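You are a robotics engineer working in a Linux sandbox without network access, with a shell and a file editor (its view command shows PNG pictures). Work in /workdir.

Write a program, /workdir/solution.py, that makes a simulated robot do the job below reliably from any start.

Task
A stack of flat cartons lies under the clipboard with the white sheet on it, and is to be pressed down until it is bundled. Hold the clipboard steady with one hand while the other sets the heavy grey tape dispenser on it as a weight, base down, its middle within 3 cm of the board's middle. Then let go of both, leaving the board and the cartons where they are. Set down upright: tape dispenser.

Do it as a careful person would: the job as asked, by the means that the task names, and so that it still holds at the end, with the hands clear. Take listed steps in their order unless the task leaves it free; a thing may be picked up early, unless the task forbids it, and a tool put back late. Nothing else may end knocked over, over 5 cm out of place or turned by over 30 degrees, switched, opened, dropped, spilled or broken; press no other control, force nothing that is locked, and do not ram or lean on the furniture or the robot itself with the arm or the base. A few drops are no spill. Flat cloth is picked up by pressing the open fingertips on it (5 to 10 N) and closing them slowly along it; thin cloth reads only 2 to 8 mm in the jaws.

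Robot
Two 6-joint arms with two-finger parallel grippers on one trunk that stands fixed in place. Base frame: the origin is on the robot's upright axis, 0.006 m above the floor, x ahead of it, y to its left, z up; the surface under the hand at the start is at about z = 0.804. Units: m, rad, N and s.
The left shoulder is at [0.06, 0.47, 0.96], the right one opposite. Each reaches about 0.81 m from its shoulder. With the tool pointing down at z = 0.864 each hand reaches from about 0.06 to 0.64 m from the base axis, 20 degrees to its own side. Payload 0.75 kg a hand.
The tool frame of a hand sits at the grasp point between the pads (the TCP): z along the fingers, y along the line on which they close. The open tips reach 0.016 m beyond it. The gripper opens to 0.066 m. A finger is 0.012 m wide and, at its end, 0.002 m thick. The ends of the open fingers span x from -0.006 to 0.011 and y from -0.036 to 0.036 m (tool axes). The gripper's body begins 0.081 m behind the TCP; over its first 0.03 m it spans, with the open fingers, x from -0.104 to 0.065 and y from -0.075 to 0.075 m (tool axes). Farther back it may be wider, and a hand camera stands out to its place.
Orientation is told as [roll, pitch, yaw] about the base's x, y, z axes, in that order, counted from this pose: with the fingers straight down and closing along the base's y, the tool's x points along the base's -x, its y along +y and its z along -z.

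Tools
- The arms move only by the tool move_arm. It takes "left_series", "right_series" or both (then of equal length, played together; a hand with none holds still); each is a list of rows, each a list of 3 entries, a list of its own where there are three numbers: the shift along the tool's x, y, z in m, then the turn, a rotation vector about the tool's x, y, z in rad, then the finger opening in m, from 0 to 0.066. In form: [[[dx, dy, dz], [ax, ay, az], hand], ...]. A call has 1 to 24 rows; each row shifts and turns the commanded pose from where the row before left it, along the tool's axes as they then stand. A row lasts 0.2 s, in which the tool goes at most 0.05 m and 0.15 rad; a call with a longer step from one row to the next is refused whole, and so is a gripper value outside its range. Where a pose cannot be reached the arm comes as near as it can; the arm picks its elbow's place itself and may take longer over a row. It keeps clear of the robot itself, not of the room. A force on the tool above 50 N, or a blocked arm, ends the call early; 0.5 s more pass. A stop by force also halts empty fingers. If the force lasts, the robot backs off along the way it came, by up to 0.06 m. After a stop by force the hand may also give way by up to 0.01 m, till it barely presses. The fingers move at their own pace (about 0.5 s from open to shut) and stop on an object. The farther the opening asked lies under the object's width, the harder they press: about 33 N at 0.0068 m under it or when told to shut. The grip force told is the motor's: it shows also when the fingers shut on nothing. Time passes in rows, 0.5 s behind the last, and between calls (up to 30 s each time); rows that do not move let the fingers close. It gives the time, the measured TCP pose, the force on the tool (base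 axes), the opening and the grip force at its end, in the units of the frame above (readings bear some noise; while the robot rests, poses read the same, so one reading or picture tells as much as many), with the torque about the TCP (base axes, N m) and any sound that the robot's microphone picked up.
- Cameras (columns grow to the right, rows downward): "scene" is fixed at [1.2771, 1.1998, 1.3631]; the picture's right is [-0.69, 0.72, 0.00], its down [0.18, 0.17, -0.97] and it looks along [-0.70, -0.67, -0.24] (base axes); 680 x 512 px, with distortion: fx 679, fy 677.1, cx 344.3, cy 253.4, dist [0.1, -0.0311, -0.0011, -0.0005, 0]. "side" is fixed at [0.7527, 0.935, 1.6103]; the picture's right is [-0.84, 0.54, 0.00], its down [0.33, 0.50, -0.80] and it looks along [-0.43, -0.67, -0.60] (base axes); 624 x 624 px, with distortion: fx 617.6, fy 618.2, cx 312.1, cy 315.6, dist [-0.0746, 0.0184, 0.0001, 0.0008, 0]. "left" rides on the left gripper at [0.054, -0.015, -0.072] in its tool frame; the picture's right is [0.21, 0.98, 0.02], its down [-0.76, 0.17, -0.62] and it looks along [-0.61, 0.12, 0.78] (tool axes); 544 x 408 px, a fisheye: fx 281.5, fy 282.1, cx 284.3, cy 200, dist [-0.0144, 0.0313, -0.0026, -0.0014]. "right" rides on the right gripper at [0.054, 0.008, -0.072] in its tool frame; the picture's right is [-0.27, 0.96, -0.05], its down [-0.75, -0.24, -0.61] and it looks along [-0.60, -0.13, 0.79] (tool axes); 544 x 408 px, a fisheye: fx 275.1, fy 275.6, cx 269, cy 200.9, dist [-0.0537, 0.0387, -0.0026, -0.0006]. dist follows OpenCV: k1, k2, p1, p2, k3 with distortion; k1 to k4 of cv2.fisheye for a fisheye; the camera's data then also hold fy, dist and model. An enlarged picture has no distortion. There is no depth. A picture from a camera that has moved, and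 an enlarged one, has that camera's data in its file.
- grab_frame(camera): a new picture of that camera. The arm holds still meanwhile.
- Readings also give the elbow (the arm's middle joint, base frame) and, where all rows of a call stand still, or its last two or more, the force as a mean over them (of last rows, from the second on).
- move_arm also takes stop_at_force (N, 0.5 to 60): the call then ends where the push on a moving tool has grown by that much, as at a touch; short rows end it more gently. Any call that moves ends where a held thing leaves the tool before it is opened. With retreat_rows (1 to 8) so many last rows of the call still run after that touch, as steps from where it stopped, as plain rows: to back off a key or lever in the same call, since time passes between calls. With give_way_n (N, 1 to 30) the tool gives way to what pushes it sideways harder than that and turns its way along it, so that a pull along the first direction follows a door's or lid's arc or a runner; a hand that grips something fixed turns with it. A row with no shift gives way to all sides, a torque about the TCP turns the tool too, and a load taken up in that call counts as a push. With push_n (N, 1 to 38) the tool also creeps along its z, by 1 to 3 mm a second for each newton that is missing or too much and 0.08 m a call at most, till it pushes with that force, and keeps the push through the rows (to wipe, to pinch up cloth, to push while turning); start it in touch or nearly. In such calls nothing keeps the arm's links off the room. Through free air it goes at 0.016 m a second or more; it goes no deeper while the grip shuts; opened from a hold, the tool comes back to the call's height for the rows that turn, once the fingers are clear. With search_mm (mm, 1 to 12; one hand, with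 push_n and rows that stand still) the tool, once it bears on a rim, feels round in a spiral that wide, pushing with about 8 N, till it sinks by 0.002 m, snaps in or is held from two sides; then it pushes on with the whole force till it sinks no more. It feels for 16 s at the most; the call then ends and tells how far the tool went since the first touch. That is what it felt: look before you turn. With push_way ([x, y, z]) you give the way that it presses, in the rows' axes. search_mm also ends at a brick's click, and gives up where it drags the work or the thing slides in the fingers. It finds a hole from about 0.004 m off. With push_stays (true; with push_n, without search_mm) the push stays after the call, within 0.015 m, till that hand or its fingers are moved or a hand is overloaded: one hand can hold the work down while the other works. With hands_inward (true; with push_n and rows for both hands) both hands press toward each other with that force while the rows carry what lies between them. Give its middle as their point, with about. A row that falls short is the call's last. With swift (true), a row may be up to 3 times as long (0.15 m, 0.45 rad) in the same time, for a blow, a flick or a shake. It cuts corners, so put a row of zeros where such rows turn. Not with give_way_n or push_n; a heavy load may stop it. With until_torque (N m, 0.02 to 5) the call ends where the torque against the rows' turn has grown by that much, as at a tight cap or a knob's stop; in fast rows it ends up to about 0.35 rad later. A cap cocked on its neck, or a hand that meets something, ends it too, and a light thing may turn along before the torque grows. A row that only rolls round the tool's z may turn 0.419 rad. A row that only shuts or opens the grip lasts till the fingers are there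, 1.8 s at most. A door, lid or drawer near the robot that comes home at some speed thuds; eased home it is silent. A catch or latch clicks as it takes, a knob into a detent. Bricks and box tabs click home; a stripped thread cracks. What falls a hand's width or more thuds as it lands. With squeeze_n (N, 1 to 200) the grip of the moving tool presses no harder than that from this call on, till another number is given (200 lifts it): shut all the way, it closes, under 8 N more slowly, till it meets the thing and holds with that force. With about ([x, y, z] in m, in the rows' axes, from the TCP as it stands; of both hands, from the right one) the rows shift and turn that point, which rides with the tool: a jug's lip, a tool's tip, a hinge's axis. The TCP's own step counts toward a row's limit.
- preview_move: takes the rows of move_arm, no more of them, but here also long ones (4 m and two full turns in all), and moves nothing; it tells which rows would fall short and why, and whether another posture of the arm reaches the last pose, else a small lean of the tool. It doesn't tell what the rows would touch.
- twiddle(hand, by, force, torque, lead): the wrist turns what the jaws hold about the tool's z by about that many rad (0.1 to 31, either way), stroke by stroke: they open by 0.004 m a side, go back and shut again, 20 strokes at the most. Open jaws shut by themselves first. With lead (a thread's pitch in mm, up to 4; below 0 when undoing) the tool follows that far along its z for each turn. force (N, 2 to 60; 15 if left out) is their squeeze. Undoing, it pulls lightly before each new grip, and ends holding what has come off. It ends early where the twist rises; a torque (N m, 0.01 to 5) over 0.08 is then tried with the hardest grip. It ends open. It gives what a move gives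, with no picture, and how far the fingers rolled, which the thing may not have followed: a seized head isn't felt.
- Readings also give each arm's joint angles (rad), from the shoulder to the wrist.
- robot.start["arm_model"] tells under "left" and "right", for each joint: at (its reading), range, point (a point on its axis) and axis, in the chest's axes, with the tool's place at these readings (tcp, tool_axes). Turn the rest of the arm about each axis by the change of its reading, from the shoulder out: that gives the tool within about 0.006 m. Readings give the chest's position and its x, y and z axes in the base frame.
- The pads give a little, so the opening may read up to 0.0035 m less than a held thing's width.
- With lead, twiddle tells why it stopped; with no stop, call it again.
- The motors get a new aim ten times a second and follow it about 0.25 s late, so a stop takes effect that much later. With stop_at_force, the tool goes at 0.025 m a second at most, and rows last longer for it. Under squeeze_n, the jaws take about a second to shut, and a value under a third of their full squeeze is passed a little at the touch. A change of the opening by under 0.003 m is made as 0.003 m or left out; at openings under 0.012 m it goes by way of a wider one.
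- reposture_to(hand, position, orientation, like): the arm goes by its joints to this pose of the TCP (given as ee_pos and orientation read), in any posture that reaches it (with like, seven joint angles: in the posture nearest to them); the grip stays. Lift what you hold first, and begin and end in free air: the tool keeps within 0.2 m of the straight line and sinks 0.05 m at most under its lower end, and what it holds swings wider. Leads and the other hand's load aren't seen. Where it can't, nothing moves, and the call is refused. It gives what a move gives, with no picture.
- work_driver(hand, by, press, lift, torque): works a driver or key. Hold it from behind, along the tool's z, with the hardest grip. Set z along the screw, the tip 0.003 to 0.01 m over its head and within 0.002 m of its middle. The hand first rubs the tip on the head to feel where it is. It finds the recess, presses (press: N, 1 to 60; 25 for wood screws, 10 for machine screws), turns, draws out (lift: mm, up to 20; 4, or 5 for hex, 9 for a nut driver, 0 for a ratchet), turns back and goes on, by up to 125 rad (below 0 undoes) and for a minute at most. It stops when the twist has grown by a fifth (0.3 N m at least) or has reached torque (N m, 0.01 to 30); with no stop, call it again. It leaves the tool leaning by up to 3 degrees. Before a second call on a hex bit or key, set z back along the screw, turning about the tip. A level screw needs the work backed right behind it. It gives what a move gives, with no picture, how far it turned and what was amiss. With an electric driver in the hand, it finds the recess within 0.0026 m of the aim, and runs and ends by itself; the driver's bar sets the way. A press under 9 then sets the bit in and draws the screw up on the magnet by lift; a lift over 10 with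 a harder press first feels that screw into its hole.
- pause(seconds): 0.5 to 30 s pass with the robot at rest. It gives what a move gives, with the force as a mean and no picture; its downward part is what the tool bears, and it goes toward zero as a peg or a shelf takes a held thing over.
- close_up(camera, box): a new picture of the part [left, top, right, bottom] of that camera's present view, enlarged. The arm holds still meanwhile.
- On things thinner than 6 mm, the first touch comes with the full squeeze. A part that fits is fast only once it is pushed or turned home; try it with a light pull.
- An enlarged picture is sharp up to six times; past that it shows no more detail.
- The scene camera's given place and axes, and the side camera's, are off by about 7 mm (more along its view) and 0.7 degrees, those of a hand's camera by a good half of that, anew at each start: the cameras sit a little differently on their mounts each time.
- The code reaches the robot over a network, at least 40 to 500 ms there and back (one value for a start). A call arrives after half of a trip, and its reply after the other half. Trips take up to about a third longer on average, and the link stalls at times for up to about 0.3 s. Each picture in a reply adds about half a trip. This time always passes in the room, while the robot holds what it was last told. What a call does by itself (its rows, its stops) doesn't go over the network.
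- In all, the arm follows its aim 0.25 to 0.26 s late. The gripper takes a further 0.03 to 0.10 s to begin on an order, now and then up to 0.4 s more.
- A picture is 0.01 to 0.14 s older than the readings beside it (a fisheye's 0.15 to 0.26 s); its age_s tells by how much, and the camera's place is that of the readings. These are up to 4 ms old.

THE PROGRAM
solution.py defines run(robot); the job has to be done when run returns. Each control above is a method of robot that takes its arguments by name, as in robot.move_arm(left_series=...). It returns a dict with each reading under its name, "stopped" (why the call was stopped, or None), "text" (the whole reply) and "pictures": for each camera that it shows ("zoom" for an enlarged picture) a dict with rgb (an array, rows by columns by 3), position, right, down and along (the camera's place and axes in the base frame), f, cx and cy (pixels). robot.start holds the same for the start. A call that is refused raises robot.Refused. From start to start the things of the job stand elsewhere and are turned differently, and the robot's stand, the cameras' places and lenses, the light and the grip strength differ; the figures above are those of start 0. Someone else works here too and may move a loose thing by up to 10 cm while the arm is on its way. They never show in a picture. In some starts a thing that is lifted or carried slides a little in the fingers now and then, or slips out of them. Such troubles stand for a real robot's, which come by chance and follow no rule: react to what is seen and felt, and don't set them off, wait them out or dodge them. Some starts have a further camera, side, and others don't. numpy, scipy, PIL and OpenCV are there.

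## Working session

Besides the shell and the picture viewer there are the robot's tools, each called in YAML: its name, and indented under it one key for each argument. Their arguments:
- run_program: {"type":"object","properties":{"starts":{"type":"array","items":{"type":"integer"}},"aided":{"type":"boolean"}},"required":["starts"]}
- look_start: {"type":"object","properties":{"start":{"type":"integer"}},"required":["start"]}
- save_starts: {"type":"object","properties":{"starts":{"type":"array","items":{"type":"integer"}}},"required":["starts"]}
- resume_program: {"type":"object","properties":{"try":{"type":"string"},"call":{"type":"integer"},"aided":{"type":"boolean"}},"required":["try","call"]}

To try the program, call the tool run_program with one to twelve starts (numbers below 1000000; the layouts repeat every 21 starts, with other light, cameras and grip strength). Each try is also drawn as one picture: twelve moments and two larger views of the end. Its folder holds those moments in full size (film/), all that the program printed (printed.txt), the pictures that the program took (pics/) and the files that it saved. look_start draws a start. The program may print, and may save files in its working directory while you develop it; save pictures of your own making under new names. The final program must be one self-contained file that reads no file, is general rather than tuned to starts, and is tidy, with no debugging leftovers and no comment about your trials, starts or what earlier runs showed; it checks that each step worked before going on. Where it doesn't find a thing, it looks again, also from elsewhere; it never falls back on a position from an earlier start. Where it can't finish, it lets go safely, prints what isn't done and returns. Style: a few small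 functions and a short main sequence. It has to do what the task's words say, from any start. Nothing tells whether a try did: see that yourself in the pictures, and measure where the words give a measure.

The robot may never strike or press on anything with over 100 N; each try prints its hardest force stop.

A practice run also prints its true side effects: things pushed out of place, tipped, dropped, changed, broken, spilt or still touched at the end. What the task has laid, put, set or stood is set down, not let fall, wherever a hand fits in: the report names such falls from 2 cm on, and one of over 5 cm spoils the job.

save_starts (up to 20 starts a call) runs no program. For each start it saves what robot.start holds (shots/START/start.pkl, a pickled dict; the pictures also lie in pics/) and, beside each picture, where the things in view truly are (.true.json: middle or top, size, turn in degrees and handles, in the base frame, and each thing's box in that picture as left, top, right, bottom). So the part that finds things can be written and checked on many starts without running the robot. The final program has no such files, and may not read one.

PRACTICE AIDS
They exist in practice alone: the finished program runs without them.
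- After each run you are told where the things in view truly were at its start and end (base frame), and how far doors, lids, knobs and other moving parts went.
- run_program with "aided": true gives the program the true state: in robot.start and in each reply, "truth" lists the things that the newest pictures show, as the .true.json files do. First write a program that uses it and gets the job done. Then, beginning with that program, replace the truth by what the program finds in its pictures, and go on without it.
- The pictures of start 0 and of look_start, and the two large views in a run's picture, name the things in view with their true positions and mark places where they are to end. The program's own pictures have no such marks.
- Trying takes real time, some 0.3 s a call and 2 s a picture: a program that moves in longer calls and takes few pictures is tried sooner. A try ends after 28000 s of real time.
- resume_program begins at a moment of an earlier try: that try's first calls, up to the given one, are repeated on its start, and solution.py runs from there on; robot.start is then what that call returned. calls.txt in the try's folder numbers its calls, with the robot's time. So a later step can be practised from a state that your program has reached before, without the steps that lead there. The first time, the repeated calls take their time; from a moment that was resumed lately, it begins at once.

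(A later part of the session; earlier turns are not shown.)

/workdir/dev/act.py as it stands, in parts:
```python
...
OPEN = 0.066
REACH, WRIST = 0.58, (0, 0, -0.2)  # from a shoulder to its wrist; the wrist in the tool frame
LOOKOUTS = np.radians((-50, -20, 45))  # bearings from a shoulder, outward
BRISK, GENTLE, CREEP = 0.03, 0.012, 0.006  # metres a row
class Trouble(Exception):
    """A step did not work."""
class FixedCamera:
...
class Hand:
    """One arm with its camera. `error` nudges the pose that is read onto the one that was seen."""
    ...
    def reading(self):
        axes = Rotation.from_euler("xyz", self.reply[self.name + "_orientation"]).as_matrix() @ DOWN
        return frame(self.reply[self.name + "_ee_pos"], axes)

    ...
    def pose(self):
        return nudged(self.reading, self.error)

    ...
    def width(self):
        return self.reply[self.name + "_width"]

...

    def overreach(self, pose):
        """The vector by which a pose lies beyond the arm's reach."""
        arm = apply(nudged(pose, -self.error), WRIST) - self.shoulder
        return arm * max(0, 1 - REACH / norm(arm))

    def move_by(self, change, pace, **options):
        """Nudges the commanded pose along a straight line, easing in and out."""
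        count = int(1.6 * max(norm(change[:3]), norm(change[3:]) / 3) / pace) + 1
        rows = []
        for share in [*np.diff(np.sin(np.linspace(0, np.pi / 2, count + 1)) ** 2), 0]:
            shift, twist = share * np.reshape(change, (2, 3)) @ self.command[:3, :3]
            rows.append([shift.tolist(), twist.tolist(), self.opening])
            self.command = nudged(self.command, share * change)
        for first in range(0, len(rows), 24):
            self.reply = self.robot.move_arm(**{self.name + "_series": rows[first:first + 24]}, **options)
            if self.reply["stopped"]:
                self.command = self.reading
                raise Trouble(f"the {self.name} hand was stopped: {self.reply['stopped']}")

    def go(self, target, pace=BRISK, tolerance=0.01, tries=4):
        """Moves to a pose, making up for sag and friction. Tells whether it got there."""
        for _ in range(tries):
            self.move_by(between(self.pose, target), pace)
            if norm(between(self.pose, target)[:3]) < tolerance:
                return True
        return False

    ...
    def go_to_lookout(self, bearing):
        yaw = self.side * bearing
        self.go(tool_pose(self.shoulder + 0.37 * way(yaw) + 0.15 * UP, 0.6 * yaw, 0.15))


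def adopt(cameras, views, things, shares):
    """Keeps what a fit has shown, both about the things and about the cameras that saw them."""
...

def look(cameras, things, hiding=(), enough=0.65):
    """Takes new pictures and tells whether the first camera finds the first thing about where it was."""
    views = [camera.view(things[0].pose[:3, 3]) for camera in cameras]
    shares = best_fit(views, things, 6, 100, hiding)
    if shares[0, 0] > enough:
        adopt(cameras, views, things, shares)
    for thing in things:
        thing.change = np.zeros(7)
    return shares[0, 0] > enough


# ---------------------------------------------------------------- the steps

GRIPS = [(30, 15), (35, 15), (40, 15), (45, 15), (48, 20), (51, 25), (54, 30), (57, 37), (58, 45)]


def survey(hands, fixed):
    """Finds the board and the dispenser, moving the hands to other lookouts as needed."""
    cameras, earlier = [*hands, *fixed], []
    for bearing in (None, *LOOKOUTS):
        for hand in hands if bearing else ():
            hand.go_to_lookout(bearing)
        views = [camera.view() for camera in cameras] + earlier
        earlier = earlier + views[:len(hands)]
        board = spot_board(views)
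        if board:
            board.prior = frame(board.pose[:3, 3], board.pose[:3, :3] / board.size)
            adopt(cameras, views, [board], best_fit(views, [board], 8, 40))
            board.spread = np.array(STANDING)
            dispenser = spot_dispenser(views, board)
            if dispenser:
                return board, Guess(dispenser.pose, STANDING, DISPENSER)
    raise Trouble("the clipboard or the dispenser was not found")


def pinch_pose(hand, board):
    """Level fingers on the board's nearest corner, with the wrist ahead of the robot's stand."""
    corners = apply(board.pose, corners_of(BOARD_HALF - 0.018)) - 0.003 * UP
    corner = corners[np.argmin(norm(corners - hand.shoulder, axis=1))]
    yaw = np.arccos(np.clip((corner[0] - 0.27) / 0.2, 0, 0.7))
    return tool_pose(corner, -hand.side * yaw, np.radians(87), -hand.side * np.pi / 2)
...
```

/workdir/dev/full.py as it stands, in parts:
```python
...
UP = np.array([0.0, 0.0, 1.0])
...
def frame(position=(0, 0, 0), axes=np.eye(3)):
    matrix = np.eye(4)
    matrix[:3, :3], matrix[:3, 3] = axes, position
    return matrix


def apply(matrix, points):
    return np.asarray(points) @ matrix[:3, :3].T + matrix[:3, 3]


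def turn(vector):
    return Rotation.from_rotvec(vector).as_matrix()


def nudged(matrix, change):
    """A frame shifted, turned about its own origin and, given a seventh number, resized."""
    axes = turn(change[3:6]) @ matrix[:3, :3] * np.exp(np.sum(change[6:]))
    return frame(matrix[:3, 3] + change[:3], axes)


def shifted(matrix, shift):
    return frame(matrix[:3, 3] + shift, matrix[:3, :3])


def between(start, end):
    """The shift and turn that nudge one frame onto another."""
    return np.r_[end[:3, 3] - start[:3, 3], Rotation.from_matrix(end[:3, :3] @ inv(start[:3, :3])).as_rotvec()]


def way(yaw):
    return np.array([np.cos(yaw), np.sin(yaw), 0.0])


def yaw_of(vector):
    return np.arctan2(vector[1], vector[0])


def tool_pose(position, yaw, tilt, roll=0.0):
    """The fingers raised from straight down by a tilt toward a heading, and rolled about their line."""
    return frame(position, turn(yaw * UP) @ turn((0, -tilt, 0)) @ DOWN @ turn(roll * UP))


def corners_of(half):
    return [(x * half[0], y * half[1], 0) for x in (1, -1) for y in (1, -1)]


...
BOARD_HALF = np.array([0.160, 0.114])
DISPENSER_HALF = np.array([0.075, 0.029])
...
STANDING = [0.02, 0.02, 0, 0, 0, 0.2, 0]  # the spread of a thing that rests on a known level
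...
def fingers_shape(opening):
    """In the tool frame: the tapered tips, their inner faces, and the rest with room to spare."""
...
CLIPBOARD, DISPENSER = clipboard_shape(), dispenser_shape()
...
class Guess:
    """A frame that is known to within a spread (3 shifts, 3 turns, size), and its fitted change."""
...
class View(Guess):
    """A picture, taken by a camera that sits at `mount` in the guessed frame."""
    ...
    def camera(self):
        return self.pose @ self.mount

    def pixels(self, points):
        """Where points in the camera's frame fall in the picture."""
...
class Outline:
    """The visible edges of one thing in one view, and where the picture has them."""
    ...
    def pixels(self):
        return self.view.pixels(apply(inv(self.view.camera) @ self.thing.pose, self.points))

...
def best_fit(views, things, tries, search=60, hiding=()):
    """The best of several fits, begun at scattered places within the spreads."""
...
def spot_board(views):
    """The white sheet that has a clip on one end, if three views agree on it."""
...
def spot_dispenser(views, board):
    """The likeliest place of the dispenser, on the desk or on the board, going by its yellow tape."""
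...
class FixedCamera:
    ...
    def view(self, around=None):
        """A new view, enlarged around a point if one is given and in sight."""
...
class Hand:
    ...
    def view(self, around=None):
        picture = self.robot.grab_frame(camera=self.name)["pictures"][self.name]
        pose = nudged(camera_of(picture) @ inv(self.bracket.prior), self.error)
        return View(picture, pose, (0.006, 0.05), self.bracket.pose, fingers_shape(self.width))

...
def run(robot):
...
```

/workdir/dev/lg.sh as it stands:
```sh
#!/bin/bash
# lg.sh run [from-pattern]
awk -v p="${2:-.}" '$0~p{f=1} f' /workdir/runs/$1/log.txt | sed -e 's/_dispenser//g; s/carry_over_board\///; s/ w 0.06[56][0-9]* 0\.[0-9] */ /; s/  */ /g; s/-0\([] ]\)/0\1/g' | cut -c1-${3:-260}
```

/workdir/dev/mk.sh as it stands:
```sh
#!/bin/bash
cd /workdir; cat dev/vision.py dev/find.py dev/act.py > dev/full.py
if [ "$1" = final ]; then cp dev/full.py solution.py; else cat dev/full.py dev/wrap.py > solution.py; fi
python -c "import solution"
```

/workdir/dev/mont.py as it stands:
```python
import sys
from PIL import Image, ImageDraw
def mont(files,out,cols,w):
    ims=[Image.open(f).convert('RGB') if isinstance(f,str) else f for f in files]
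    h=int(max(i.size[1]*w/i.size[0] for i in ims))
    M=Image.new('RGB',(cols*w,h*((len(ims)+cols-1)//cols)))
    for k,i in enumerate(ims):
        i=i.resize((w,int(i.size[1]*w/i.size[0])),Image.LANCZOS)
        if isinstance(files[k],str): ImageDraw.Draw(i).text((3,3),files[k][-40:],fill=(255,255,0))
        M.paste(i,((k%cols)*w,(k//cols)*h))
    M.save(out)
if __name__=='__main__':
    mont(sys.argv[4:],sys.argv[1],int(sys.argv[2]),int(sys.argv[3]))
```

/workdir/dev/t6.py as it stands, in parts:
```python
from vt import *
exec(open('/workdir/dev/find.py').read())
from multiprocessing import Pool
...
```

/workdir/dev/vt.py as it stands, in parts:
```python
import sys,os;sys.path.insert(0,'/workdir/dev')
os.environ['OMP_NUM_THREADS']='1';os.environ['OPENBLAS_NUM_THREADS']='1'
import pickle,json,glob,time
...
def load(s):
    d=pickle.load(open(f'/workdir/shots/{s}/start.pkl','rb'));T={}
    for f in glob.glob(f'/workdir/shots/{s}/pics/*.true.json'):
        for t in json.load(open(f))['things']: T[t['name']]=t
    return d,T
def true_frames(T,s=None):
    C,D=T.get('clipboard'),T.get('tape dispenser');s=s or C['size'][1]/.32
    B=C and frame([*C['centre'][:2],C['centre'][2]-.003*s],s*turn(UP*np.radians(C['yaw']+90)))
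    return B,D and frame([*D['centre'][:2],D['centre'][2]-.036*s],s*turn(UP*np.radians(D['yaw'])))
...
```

```bash
cd /workdir; dev/lg.sh 009_start1 'grasp_dispenser/grip' 330; echo; dev/lg.sh 009_start20 'grasp_disp' 330
```

```text
27 69s l grasp/grip by [0 0 0] at [534.3 182.8 753.4] lag [-1 0 3] F [-25 10 7] w 0.0554 33.0 
29 78s l carry by [0 0 127] at [526.5 186.9 842.1] miss[-7.8 4.1 -37.8][1.6 3.2 -0.2] lag [-9 4 -35] F [-2 0 -16] w 0.0554 32.7 T[524 174 847] y-111.0 t4
30 81s l carry by [8 -4 38] at [537.1 182.6 881.5] miss[2.8 -0.2 1.6][0.0 -0.1 0.0] lag [-6 4 -33] F [17 -5 -12] w 0.0554 33.1 T[533 170 887] y-111.0 t0
32 91s l carry by [-70 -252 -7] at [471.9 -68.1 896.2] miss[4.4 1.6 21.3][2.8 -1.5 0.4] lag [-2 5 -12] F [-9 13 -4] w 0.0554 32.7 T[486 -79 896] y-52.0 t8
33 93s l carry by [-4 -2 -21] at [466.8 -72.8 873.2] miss[-0.7 -3.1 -1.7][0.2 -0.1 -0.1] lag [-2 2 -14] F [8 -12 -2] w 0.0554 33.7 T[481 -84 873] y-53.0 t5
 FIT 36 set_down [0.65 0.85 0.53 1.00 0.96 0.85] views [-0.3 -1.1 1.8][0.1 -0.0 -0.0] [-0.6 -1.6 1.8][0.1 -0.1 -0.0] [2.9 1.5 -5.4][2.3 1.7 1.2] things [477.1 -81.4 841.1]y-53.0 t5.2 s0.953 [475.7 -81.7 819.6]y-94.7 t0.0 s0.953 
37 100s l set_down by [1 3 -18] at [467.1 -70.0 859.6] miss[-0.4 -0.3 4.7][-0.3 0.0 -0.1] lag [-3 2 -9] F [5 -8 -1] w 0.0554 32.9 T[481 -81 859] y-53.0 t5
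38 101s l set_down by [0 0 -5] at [468.3 -70.2 859.0] miss[0.8 -0.5 4.1][-0.6 -0.2 -0.1] lag [-2 1 -5] F [4 -6 1] w 0.0554 33.3 T[482 -81 859] y-53.0 t4
39 102s l set_down by [-1 1 -4] at [467.5 -69.4 855.8] miss[-0.0 0.3 0.9][-0.4 0.1 0.2] lag [-2 2 -4] F [-8 11 -2] w 0.0554 33.3 T[482 -80 856] y-53.0 t5
40 104s l set_down/lower_until_borne by [0 0 -8] at [468.0 -69.3 851.3] lag [-1 2 0] F [0 1 3] w 0.0554 33.1 T[481 -80 852] y-53.0 t2
41 105s l set_down/lower_until_borne by [0 0 -8] at [469.0 -70.3 849.1] lag [0 1 5] F [-4 7 6] w 0.0554 33.1 T[482 -80 850] y-53.0 t1 C[479 -82 820] y175.0 t0
42 107s l set_down/lower_until_borne by [0 0 -8] at [470.7 -71.9 848.7] lag [1 -1 13] F [6 -6 10] w 0.0554 33.0 T[484 -82 850] y-54.0 t1 C[481 -84 819] y175.0 t0
43 109s l let_go_upward/grip by [0 0 0] at [471.0 -72.2 849.3] lag [2 -1 14] F [8 -11 1] T[485 -81 850] y-54.0 t0 C[481 -84 820] y175.0 t0
44 112s l let_go_upward by [0 0 80] at [467.4 -67.0 887.6] miss[-3.6 5.2 -41.7][2.9 1.8 0.1] lag [-2 4 -28] F [-3 1 -7] T[484 -81 850] y-54.0 t0
45 115s l let_go_upward by [4 -5 42] at [471.8 -74.1 929.2] miss[0.8 -1.9 -0.1][0.1 0.3 0.1] lag [-1 2 -28] F [-1 4 -8] 
46 118s l locate by [-70 91 50] at [402.8 14.5 986.8] miss[1.2 -2.3 7.3][-0.3 -0.7 -0.1] lag [0 0 -21] F [-2 3 -9] 
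 FIT 47 locate [0.83 1.00] views [0.6 2.3 -3.4][2.1 0.6 0.5] things [479.6 -79.9 819.6]y-52.9 t0.0 s0.953 [475.7 -81.7 819.6]y-94.7 t0.0 s0.953 
48 121s r let_go_of_board/grip by [0 0 0] at [374.8 -209.1 817.3] lag [-2 1 -7] F [-2 -2 -9] T[484 -81 849] y-54.0 t0 C[480 -84 820] y175.0 t0
49 124s r let_go_of_board by [-36 -60 4] at [345.0 -265.6 830.1] miss[6.6 3.2 9.2][0.8 -1.9 0.4] lag [5 4 2] F [7 2 -2] 
50 125s r let_go_of_board by [-7 -3 -9] at [338.7 -268.3 823.8] miss[0.3 0.5 2.9][0.4 -0.4 0.0] lag [5 5 5] F [8 3 2] 
51 128s r let_go_of_board by [0 0 150] at [336.2 -270.8 967.6] miss[-2.5 -2.5 -6.2][-0.3 1.3 -0.2] lag [3 2 -1] F [9 1 -14] 

19 59s l grasp by [2 -18 -51] at [572.9 233.7 900.6] miss[-1.3 -2.1 -0.1][0.3 1.3 -3.1] lag [-1 1 -4] F [-10 0 3] 
 FIT 20 grasp [0.83] views [-0.5 -0.4 -5.1][-0.7 -0.7 -0.1] things [581.9 195.3 795.5]y-86.6 t0.0 s1.051 
21 62s l grasp by [7 7 -25] at [580.6 239.3 873.6] miss[1.4 -0.9 2.9][-0.4 -0.6 -0.1] lag [1 0 -1] F [3 -1 4] 
 FIT 22 grasp [0.82] views [0.0 -0.1 0.1][0.0 0.6 -0.0] things [581.8 196.0 795.5]y-86.4 t0.0 s1.051 
23 66s l grasp by [-2 2 -13] at [579.0 241.4 861.5] miss[0.1 0.4 0.8][-0.4 -0.0 -0.4] lag [1 1 0] F [1 -1 4] 
24 67s l grasp by [0 0 -9] at [579.0 242.6 852.3] miss[0.1 1.6 -0.4][-0.0 -0.3 0.2] lag [1 2 0] F [4 0 4] 
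25 70s l grasp by [0 -2 -27] at [577.9 242.5 822.0] miss[-1.0 1.5 -3.7][0.1 0.7 0.5] lag [0 4 -4] F [-16 1 5] 
26 71s l grasp/grip by [0 0 0] at [578.4 242.8 822.1] lag [0 4 -4] F [-11 2 5] w 0.0609 24.1 T[576 188 833] y-87.0 t0
28 80s l carry by [0 0 136] at [576.1 243.4 920.3] miss[-2.3 0.6 -37.7][1.4 3.4 0.2] lag [-2 5 -42] F [5 0 -16] w 0.0609 24.3 T[575 185 907] y-88.0 t29 C[557 -168 899] y-178.0 t1
29 84s l carry by [2 -1 38] at [579.8 241.4 958.3] miss[1.4 -1.4 0.3][0.3 -0.0 -0.5] lag [-1 3 -41] F [7 -1 -13] w 0.0609 23.5 T[580 183 945] y-87.0 t29
32 97s l carry by [-53 -373 -5] at [533.9 -128.9 973.9] miss[6.8 2.9 20.9][2.0 -6.4 0.2] lag [6 6 -20] F [-14 24 -3] w 0.0609 24.1 T[519 -110 938] y128.0 t162 C[560 -171 900] y-179.0 t1
33 99s l carry by [-7 -3 -21] at [531.4 -129.6 970.4] miss[4.3 2.2 17.4][-0.7 -1.5 0.7] lag [10 9 -3] F [-12 20 2] w 0.0609 24.5 T[513 -111 935] y130.0 t166 C[559 -170 900] y-179.0 t2
34 100s l carry by [-4 -2 -17] at [529.4 -131.6 966.3] miss[2.3 0.2 13.3][-0.5 -1.9 -0.8] lag [13 9 10] F [13 -12 15] w 0.0609 23.9 T[512 -113 931] y128.0 t166 C[558 -170 904] y-178.0 t7
35 102s l carry by [-2 0 -13] at [528.2 -130.6 964.8] miss[1.1 1.2 11.8][-0.7 -0.4 0.2] lag [14 10 22] F [-10 18 12] w 0.0609 24.0 T[509 -113 931] y129.0 t167 C[555 -169 905] y-177.0 t9
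 FIT 38 set_down [0.22 0.10 0.55 0.46 0.58 0.72] views [-10.1 -2.7 3.4][0.4 -0.0 1.3] [1.9 -3.9 2.8][1.4 -0.3 1.2] [-0.5 2.6 2.2][2.5 0.1 1.1] things [557.7 -160.1 913.9]y-53.9 t2.7 s1.051 [556.2 -168.6 896.4]y-88.5 t0.0 s1.051 T[509 -112 930] y129.0 t167
39 110s l set_down by [-1 -1 -32] at [530.6 -132.1 962.5] miss[3.6 -0.2 29.5][-2.0 -1.6 0.1] lag [17 10 52] F [6 -1 30] w 0.0609 24.3 T[512 -114 928] y129.0 t165 C[557 -171 908] y-177.0 t13
40 113s l set_down by [-4 0 -30] at [529.1 -134.3 960.4] miss[2.1 -2.4 27.4][-2.0 -1.6 -0.3] lag [19 7 79] F [-20 33 28] w 0.0612 23.9 T[512 -116 926] y128.0 t164 C[557 -171 910] y-177.0 t16
41 114s l set_down by [-2 2 -27] at [528.6 -134.7 963.0] miss[1.6 -2.8 30.0][-1.6 -2.0 -0.4] lag [0 0 0] F [-7 8 3] w 0.0612 24.1 stopped in row 3 (left hand): the force on the tool passed its limit at 50 N (the readings are from after the stop); the commanded pose is now the measured one T[512 -117 929] y128.0 t164 C[558 -172 9
```

View /workdir/runs/009_start20/film.png

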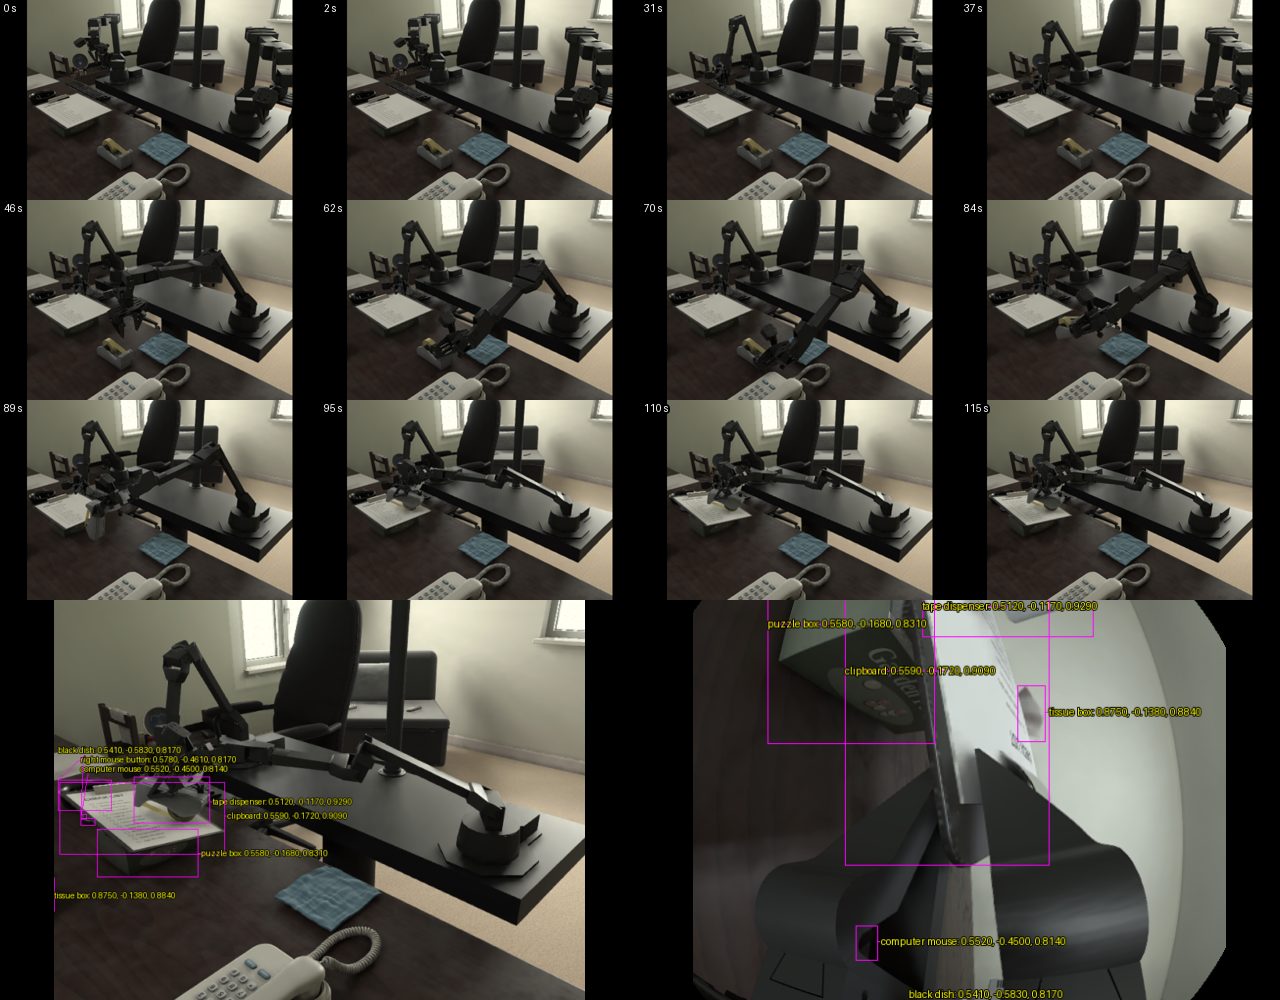

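```bash
cd /workdir; cat > dev/rl.py <<'E'
import sys,os;sys.path.insert(0,'/workdir/dev')
os.environ['OMP_NUM_THREADS']='1';os.environ['OPENBLAS_NUM_THREADS']='1'
import pickle,glob,time
from full import *
from PIL import Image
from mont import mont
np.set_printoptions(precision=2,suppress=True,linewidth=200)
def shp(s): return CLIPBOARD if s=='C' else DISPENSER if s=='D' else [(c,ConvexHull(p)) for c,p in s]
def gs(p):
    g=Guess(p[0],p[1],shp(p[3]));g.change=p[2].copy();return g
def fits(run):
    for e in pickle.load(open(f'/workdir/runs/{run}/log.pkl','rb')):
        if e[0]=='fit':
            V=[]
            for pic,m,p in e[3]:
                v=View(pic,p[0],(0,0),m,shp(p[3]));v.spread=p[1];v.change=p[2].copy();V.append(v)
            yield dict(n=e[1],where=e[2],views=V,things=[gs(p) for p in e[4]],hiding=[gs(p) for p in e[5]],shares=e[6],truth=e[7],search=e[8])
def draw(view,things,text='',hiding=()):
    im=(255*(view.picture['rgb']/255.)**0.6).astype('uint8').copy()
    for t in things:
        o=Outline(view,t,[*things,*hiding],(1,2,3))
        for p,c in zip(o.pixels(),o.colours): cv2.circle(im,tuple(np.round(p).astype(int)),1,[(0,0,0),(255,0,0),(255,0,255),(0,255,0)][c],-1)
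    cv2.putText(im,text,(5,24),0,.7,(255,255,0),2)
    return Image.fromarray(im)
if __name__=='__main__':
    ims=[]
    for a in sys.argv[3:]:
        run,pat,*idx=a.split(':')
        for f in fits(run):
            if pat in f['where'] or pat==str(f['n']):
                ims+=[draw(v,f['things'],f"{run[9:]} #{f['n']} {s}",f['hiding']) for i,(v,s) in enumerate(zip(f['views'],f['shares'])) if not idx or str(i) in idx[0]]
    mont(ims,'/workdir/dev/a.png',int(sys.argv[1]),int(sys.argv[2]))
E
python dev/rl.py 3 520 009_start1:set_down 009_start20:set_down
```

```text
(no output)
```

View /workdir/dev/a.png

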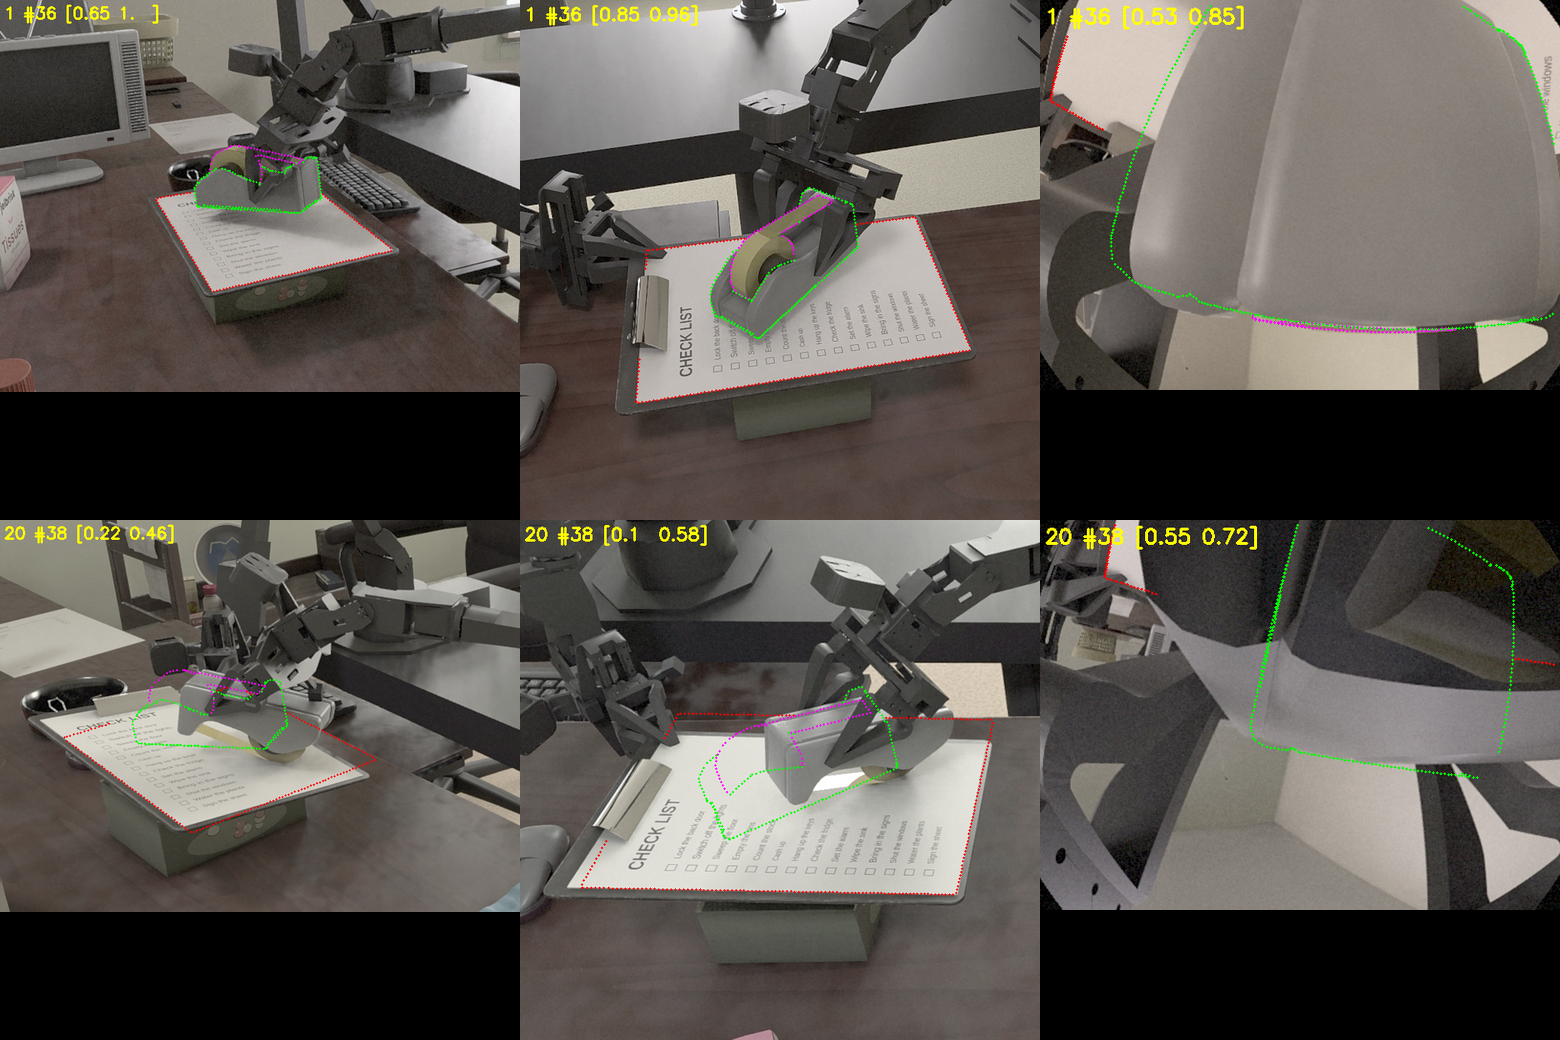

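```bash
cd /workdir; python - <<'E'
s=open('dev/act.py').read()
s=s.replace("REACH, WRIST = 0.58","REACH, WRIST = 0.59")
a=s.index("    def overreach");b=s.index("    def move_by")
s=s[:a]+'''    def overreach(self, pose):
        """The level vector by which a pose lies beyond the arm's reach."""
        arm = apply(nudged(pose, -self.error), WRIST) - self.shoulder
        return way(yaw_of(arm)) * max(0, norm(arm[:2]) - np.sqrt(REACH ** 2 - arm[2] ** 2))

'''+s[b:]
s=s.replace('''        """Moves to a pose, making up for sag and friction. Tells whether it got there."""
''','''        """Moves as near to a pose as it reaches, making up for sag. Tells whether it got there."""
        target = shifted(target, -self.overreach(target))
''')
s=s[:s.index("def look(")]+'''def look(cameras, things, hiding=(), enough=0.65):
    """Takes new pictures and tells whether they show the first thing about where it was."""
    views = [camera.view(things[0].pose[:3, 3]) for camera in cameras]
    shares = best_fit(views, things, 6, 100, hiding)
    seen = shares[:, 0].max() > enough
    if seen:
        adopt(cameras, views, things, shares)
    for thing in things:
        thing.change = np.zeros(7)
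    return seen


def survey(hands, fixed):
    """Finds the board and the dispenser, moving the hands to other lookouts as needed."""
    cameras, earlier = [*hands, *fixed], []
    for bearing in (None, *LOOKOUTS):
        for hand in hands if bearing else ():
            hand.go_to_lookout(bearing)
        views = [camera.view() for camera in cameras] + earlier
        earlier = earlier + views[:len(hands)]
        board = spot_board(views)
        if board:
            board.prior = frame(board.pose[:3, 3], board.pose[:3, :3] / board.size)
            adopt(cameras, views, [board], best_fit(views, [board], 8, 40))
            dispenser = spot_dispenser(views, board)
            if dispenser:
                return Guess(board.pose, STANDING, CLIPBOARD), Guess(dispenser.pose, STANDING, DISPENSER)
    raise Trouble("the clipboard or the dispenser was not found")


# ---------------------------------------------------------------- holding the board

def pinch_pose(hand, board):
    """Level fingers on the board's nearest corner, with the wrist ahead of the robot's stand."""
    corners = apply(board.pose, corners_of(BOARD_HALF - 0.018)) - 0.003 * UP
    corner = corners[np.argmin(norm(corners - hand.shoulder, axis=1))]
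    yaw = np.arccos(np.clip((corner[0] - 0.27) / 0.2, 0, 0.7))
    return tool_pose(corner, -hand.side * yaw, np.radians(87), -hand.side * np.pi / 2)


def hold_board(hand, fixed, board):
    if hand.overreach(pinch_pose(hand, board)).any():
        raise Trouble(f"the {hand.name} hand cannot reach the clipboard to hold it")
    for back, height, cameras in ((0.04, 0.15, [hand, *fixed]), (0.07, 0.04, [hand])):
        hand.go(shifted(pinch_pose(hand, board) @ frame((0, 0, -back)), height * UP))
        if not look(cameras, [board]):
            raise Trouble("the clipboard is not where it was")
        board.spread = np.zeros(7)
    hand.go(pinch_pose(hand, board) @ frame((0, 0, -0.06)), GENTLE)
    hand.go(pinch_pose(hand, board), GENTLE, 0.002, 6)
    hand.grip(0, squeeze_n=15)
    if not 0.0015 < hand.width < 0.012:
        raise Trouble("the fingers did not close on the clipboard")


def let_go_of_board(hand):
    hand.grip(OPEN)
    hand.go(hand.pose @ frame((0, 0, -0.07)), GENTLE)
    hand.go(shifted(hand.pose, 0.15 * UP))


# ---------------------------------------------------------------- moving the dispenser

# Tilt in degrees and mm behind the middle. Held farther back, it pivots and can only be shifted.
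CARRYING_GRIPS = [(30, 3), (35, 5), (40, 7), (45, 9), (50, 11), (55, 13), (58, 15)]
SHIFTING_GRIPS = [(58, 30), (58, 40), (58, 50), (58, 60)]


def placing_yaw(hand, board):
    return yaw_of(board.pose[:3, 3] - hand.shoulder)


def gripping_yaw(hand, dispenser, board):
    """The heading along the dispenser that needs the least turning on the way to the board."""
    along = dispenser.pose[:3, 0]
    return yaw_of(along * np.sign(along @ way(placing_yaw(hand, board))))


def off_middle(dispenser, board):
    return norm(dispenser.pose[:3, 3] - board.pose[:3, 3])


def body_grip(hand, dispenser, board):
    """Across the dispenser's body, as steep and as near its middle as still reaches the board's middle."""
    def across(base, yaw, tilt, back):
        height = np.interp(tilt, (45, 58), (0.025, 0.031))
        return tool_pose(base - back / 1000 * way(yaw) + height * UP, yaw, np.radians(tilt))

    grips = CARRYING_GRIPS + (SHIFTING_GRIPS if off_middle(dispenser, board) < 0.07 else [])
    grip = min(grips, key=lambda g: norm(hand.overreach(across(board.pose[:3, 3], placing_yaw(hand, board), *g))))
    return across(dispenser.pose[:3, 3], gripping_yaw(hand, dispenser, board), *grip)


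def roll_grip(hand, dispenser, board):
    """Across the narrow roll, where the hand has room to point away from its shoulder and so reach farther."""
    top, along = apply(dispenser.pose, (0.02, 0, 0.055)), way(gripping_yaw(hand, dispenser, board))
    yaws = [yaw_of(along + share * way(yaw_of(top - hand.shoulder))) for share in np.arange(0.2, 1.1, 0.1)]
    grips = [tool_pose(top, yaw, np.pi / 4) @ frame((-0.007, 0, -0.014)) for yaw in yaws]
    return min(grips, key=lambda grip: norm(hand.overreach(shifted(grip, 0.075 * UP))))


def locate_dispenser(hand, fixed, dispenser, board):
    """Looks at the dispenser from close above, and searches anew if it is not there."""
    for bearing in (None, None, *LOOKOUTS, None):
        yaw = gripping_yaw(hand, dispenser, board)
        hand.go(tool_pose(dispenser.pose[:3, 3] - 0.06 * way(yaw) + 0.16 * UP, yaw, 0.15))
        if look([hand], [dispenser, board]):
            return
        if bearing:
            hand.go_to_lookout(bearing)
        dispenser.prior = (spot_dispenser([camera.view() for camera in (hand, *fixed)], board) or dispenser).pose
    raise Trouble("the dispenser was not found standing upright")


def grasp(hand, dispenser, board, grip, width):
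    """Comes down on the dispenser in steps, steering by the hand's camera, and closes on that width."""
    for height in (0.075, 0.045, 0.035, 0.027):
        hand.go(shifted(grip(hand, dispenser, board), height * UP), GENTLE, 0.012)
        if height > 0.04 and not look([hand], [dispenser], [board]):
            raise Trouble("the dispenser is not where it was")
    if not hand.go(grip(hand, dispenser, board), CREEP, 0.006, 2):
        raise Trouble("the fingers did not get round the dispenser")
    hand.grip(0)
    if abs(hand.width - width * dispenser.size) > 0.007:
        raise Trouble("the fingers did not close on the dispenser")


def draw_nearer(hand, dispenser, board):
    """Slides a dispenser that stands too far off for a grip on its body toward the robot."""
    grasp(hand, dispenser, board, roll_grip, 0.02)
    outward = way(yaw_of(hand.pose[:3, 3] - hand.shoulder))
    held = inv(hand.pose) @ dispenser.pose
    hand.move_by(np.r_[-0.04 * outward, 0.3 * np.cross(hand.pose[:3, 2], outward) * UP], CREEP)
    dispenser.prior = shifted(dispenser.pose, ((hand.pose @ held) - dispenser.pose)[:3, 3] * (1, 1, 0))


def near_board(pose, board):
    """Whether a dispenser at this pose would graze the board if it were lifted."""
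    corners = apply(inv(board.pose) @ pose, corners_of(DISPENSER_HALF))[:, :2]
    return np.all(abs(corners) < BOARD_HALF + 0.02, axis=1).any()


def pose_in_hand(hand, fixed, held, board):
    """How the dispenser sits in the fingers by now, as far as the fixed cameras show it."""
    aloft = Guess(hand.pose @ held, [0.006, 0.006, 0.01, 0.1, 0.1, 0.03, 0], DISPENSER)
    look(fixed, [aloft, board], [Guess(hand.pose, shape=fingers_shape(hand.width))], 0.55)
    return inv(hand.pose) @ aloft.pose


def carry(hand, dispenser, held, goal, pace, tries):
    """Takes the dispenser toward a pose and checks that it is still in the fingers."""
    try:
        hand.go(goal @ inv(held), pace, 0.005, tries)
    finally:
        dispenser.prior = upright(hand.pose @ held, dispenser.pose[2, 3])
    if hand.width < 0.01:
        raise Trouble("the dispenser slipped out")


def upright(pose, height):
    return frame((*pose[:2, 3], height), norm(pose[:3, 0]) * turn(yaw_of(pose[:3, 0]) * UP))


def move_to_middle(hand, fixed, dispenser, board):
    grasp(hand, dispenser, board, body_grip, 2 * DISPENSER_HALF[1])
    start, held, yaw = dispenser.pose, inv(hand.pose) @ dispenser.pose, gripping_yaw(hand, dispenser, board)
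    goal = frame(board.pose[:3, 3], turn((placing_yaw(hand, board) - yaw) * UP) @ start[:3, :3])
    far = off_middle(dispenser, board) > 0.07
    height = goal[2, 3] + (0.035 if far else 0.012)
    while start[2, 3] < goal[2, 3] - 0.05 and near_board(start, board):
        start = shifted(start, -0.015 * way(yaw))
        carry(hand, dispenser, held, shifted(start, 0.004 * UP), CREEP, 1)
    carry(hand, dispenser, held, upright(start, height), CREEP, 5)
    held = pose_in_hand(hand, fixed, held, board) if far else held
    if (hand.pose @ held)[2, 2] < 0.95 * dispenser.size or hand.width < 0.04:
        raise Trouble("the dispenser has slid in the fingers")
    carry(hand, dispenser, held, upright(goal, height), GENTLE, 1)
    held = pose_in_hand(hand, fixed, held, board) if far else held
    set_down(hand, goal @ inv(held))
    dispenser.prior = upright(hand.pose @ held, goal[2, 3])


def set_down(hand, target):
    """Steers down toward a pose, and on till the hand stops following and no longer hangs by its load."""
    for _ in range(30):
        change, height = between(hand.pose, shifted(target, -hand.overreach(target))), hand.pose[2, 3]
        step = np.clip(-change[2] / 2, 0.007, 0.03)
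        change *= change[2] < -0.01
        change[2] = -step
        hand.move_by(change, CREEP)
        if height - hand.pose[2, 3] < 0.4 * step and hand.reading[2, 3] > hand.command[2, 3]:
            return hand.grip(OPEN)
    raise Trouble("the dispenser found no support")


def let_go_of_dispenser(hand, dispenser):
    if hand.opening < OPEN and hand.width > 0.01:
        set_down(hand, shifted(hand.pose, (dispenser.pose[2, 3] + 0.05 - hand.pose[2, 3]) * UP))
    hand.grip(OPEN)
    hand.go(shifted(hand.pose, 0.08 * UP), GENTLE)


def weigh_down(hand, fixed, dispenser, board):
    """Moves the dispenser, again if need be, till it is seen standing on the board's middle."""
    for _ in range(7):
        locate_dispenser(hand, fixed, dispenser, board)
        if off_middle(dispenser, board) < 0.016:
            return
        try:
            if norm(hand.overreach(body_grip(hand, dispenser, board))) > 0:
                draw_nearer(hand, dispenser, board)
            else:
                move_to_middle(hand, fixed, dispenser, board)
        except Trouble as trouble:
            print("Starting over:", trouble)
        let_go_of_dispenser(hand, dispenser)


def run(robot):
    hands = [Hand(robot, name) for name in ("left", "right")]
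    fixed = [FixedCamera(robot, name) for name in ("scene", "side") if name in robot.start["pictures"]]
    try:
        board, dispenser = survey(hands, fixed)
        carrier, holder = hands if dispenser.pose[1, 3] > board.pose[1, 3] else hands[::-1]
        hold_board(holder, fixed, board)
        weigh_down(carrier, fixed, dispenser, board)
        let_go_of_board(holder)
    except Trouble as trouble:
        print("Not done:", trouble)
'''
open('dev/act.py','w').write(s)
E
dev/mk.sh; cat > dev/t8.py <<'E'
from rl import *
import vt
for s in range(21):
    d,T=vt.load(s);B,D=vt.true_frames(T)
    h=Hand.__new__(Hand);h.error=np.zeros(6);h.shoulder=np.array([.06,.47,.96]);h.side=1
    b,dd=Guess(B),Guess(D);g=body_grip(h,dd,b);r=roll_grip(h,dd,b)
    yaw=gripping_yaw(h,dd,b);goal=frame(B[:3,3],turn((placing_yaw(h,b)-yaw)*UP)@D[:3,:3])
    print(s,'s %.2f'%b.size,D[:2,3],'yaw %.0f'%np.degrees(yaw),'tilt %.0f'%np.degrees(np.arccos(-g[2,2])),'pick %.3f'%norm(apply(g,WRIST)-h.shoulder),'short %.3f'%norm(h.overreach(goal@inv(D)@g)),'roll dyaw %.0f'%np.degrees(yaw_of(r[:3,2])-yaw),near_board(D,b))
E
python dev/t8.py
```

```text
0 s 1.08 [0.55 0.17] yaw -105 tilt 45 pick 0.547 short 0.000 roll dyaw 10 True
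1 s 0.96 [0.53 0.17] yaw -111 tilt 35 pick 0.550 short 0.000 roll dyaw 11 False
2 s 0.92 [0.47 0.11] yaw -98 tilt 30 pick 0.498 short 0.000 roll dyaw 8 True
3 s 0.93 [0.5  0.25] yaw -83 tilt 30 pick 0.450 short 0.000 roll dyaw 8 False
4 s 0.94 [0.52 0.33] yaw -85 tilt 30 pick 0.455 short 0.000 roll dyaw 10 False
5 s 0.95 [0.42 0.16] yaw -105 tilt 40 pick 0.442 short 0.000 roll dyaw 9 True
6 s 0.95 [0.59 0.3 ] yaw -91 tilt 30 pick 0.539 short 0.000 roll dyaw 10 False
7 s 0.96 [0.46 0.19] yaw -94 tilt 40 pick 0.437 short 0.000 roll dyaw 9 False
8 s 0.93 [0.47 0.13] yaw -106 tilt 45 pick 0.505 short 0.000 roll dyaw 9 True
9 s 0.94 [0.37 0.17] yaw -102 tilt 40 pick 0.387 short 0.000 roll dyaw 8 False
10 s 0.93 [0.38 0.25] yaw -86 tilt 30 pick 0.336 short 0.000 roll dyaw 8 False
11 s 1.04 [0.51 0.32] yaw -99 tilt 35 pick 0.465 short 0.000 roll dyaw 11 False
12 s 1.07 [0.38 0.17] yaw -104 tilt 40 pick 0.392 short 0.000 roll dyaw 9 False
13 s 1.03 [0.04 0.99] yaw -17 tilt 30 pick 0.563 short 0.000 roll dyaw 11 False
14 s 0.97 [0.29 0.22] yaw -88 tilt 30 pick 0.273 short 0.000 roll dyaw 6 False
15 s 0.97 [0.55 0.15] yaw -106 tilt 50 pick 0.567 short 0.000 roll dyaw 10 False
16 s 1.04 [0.66 0.18] yaw -91 tilt 40 pick 0.624 short 0.000 roll dyaw 23 True
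17 s 1.05 [0.59 0.16] yaw -102 tilt 45 pick 0.583 short 0.000 roll dyaw 10 True
18 s 0.93 [0.46 0.15] yaw -73 tilt 30 pick 0.435 short 0.000 roll dyaw 5 True
19 s 0.95 [0.6  0.14] yaw -107 tilt 40 pick 0.612 short 0.000 roll dyaw 10 True
20 s 1.05 [0.58 0.19] yaw -87 tilt 58 pick 0.517 short 0.039 roll dyaw 9 False
```

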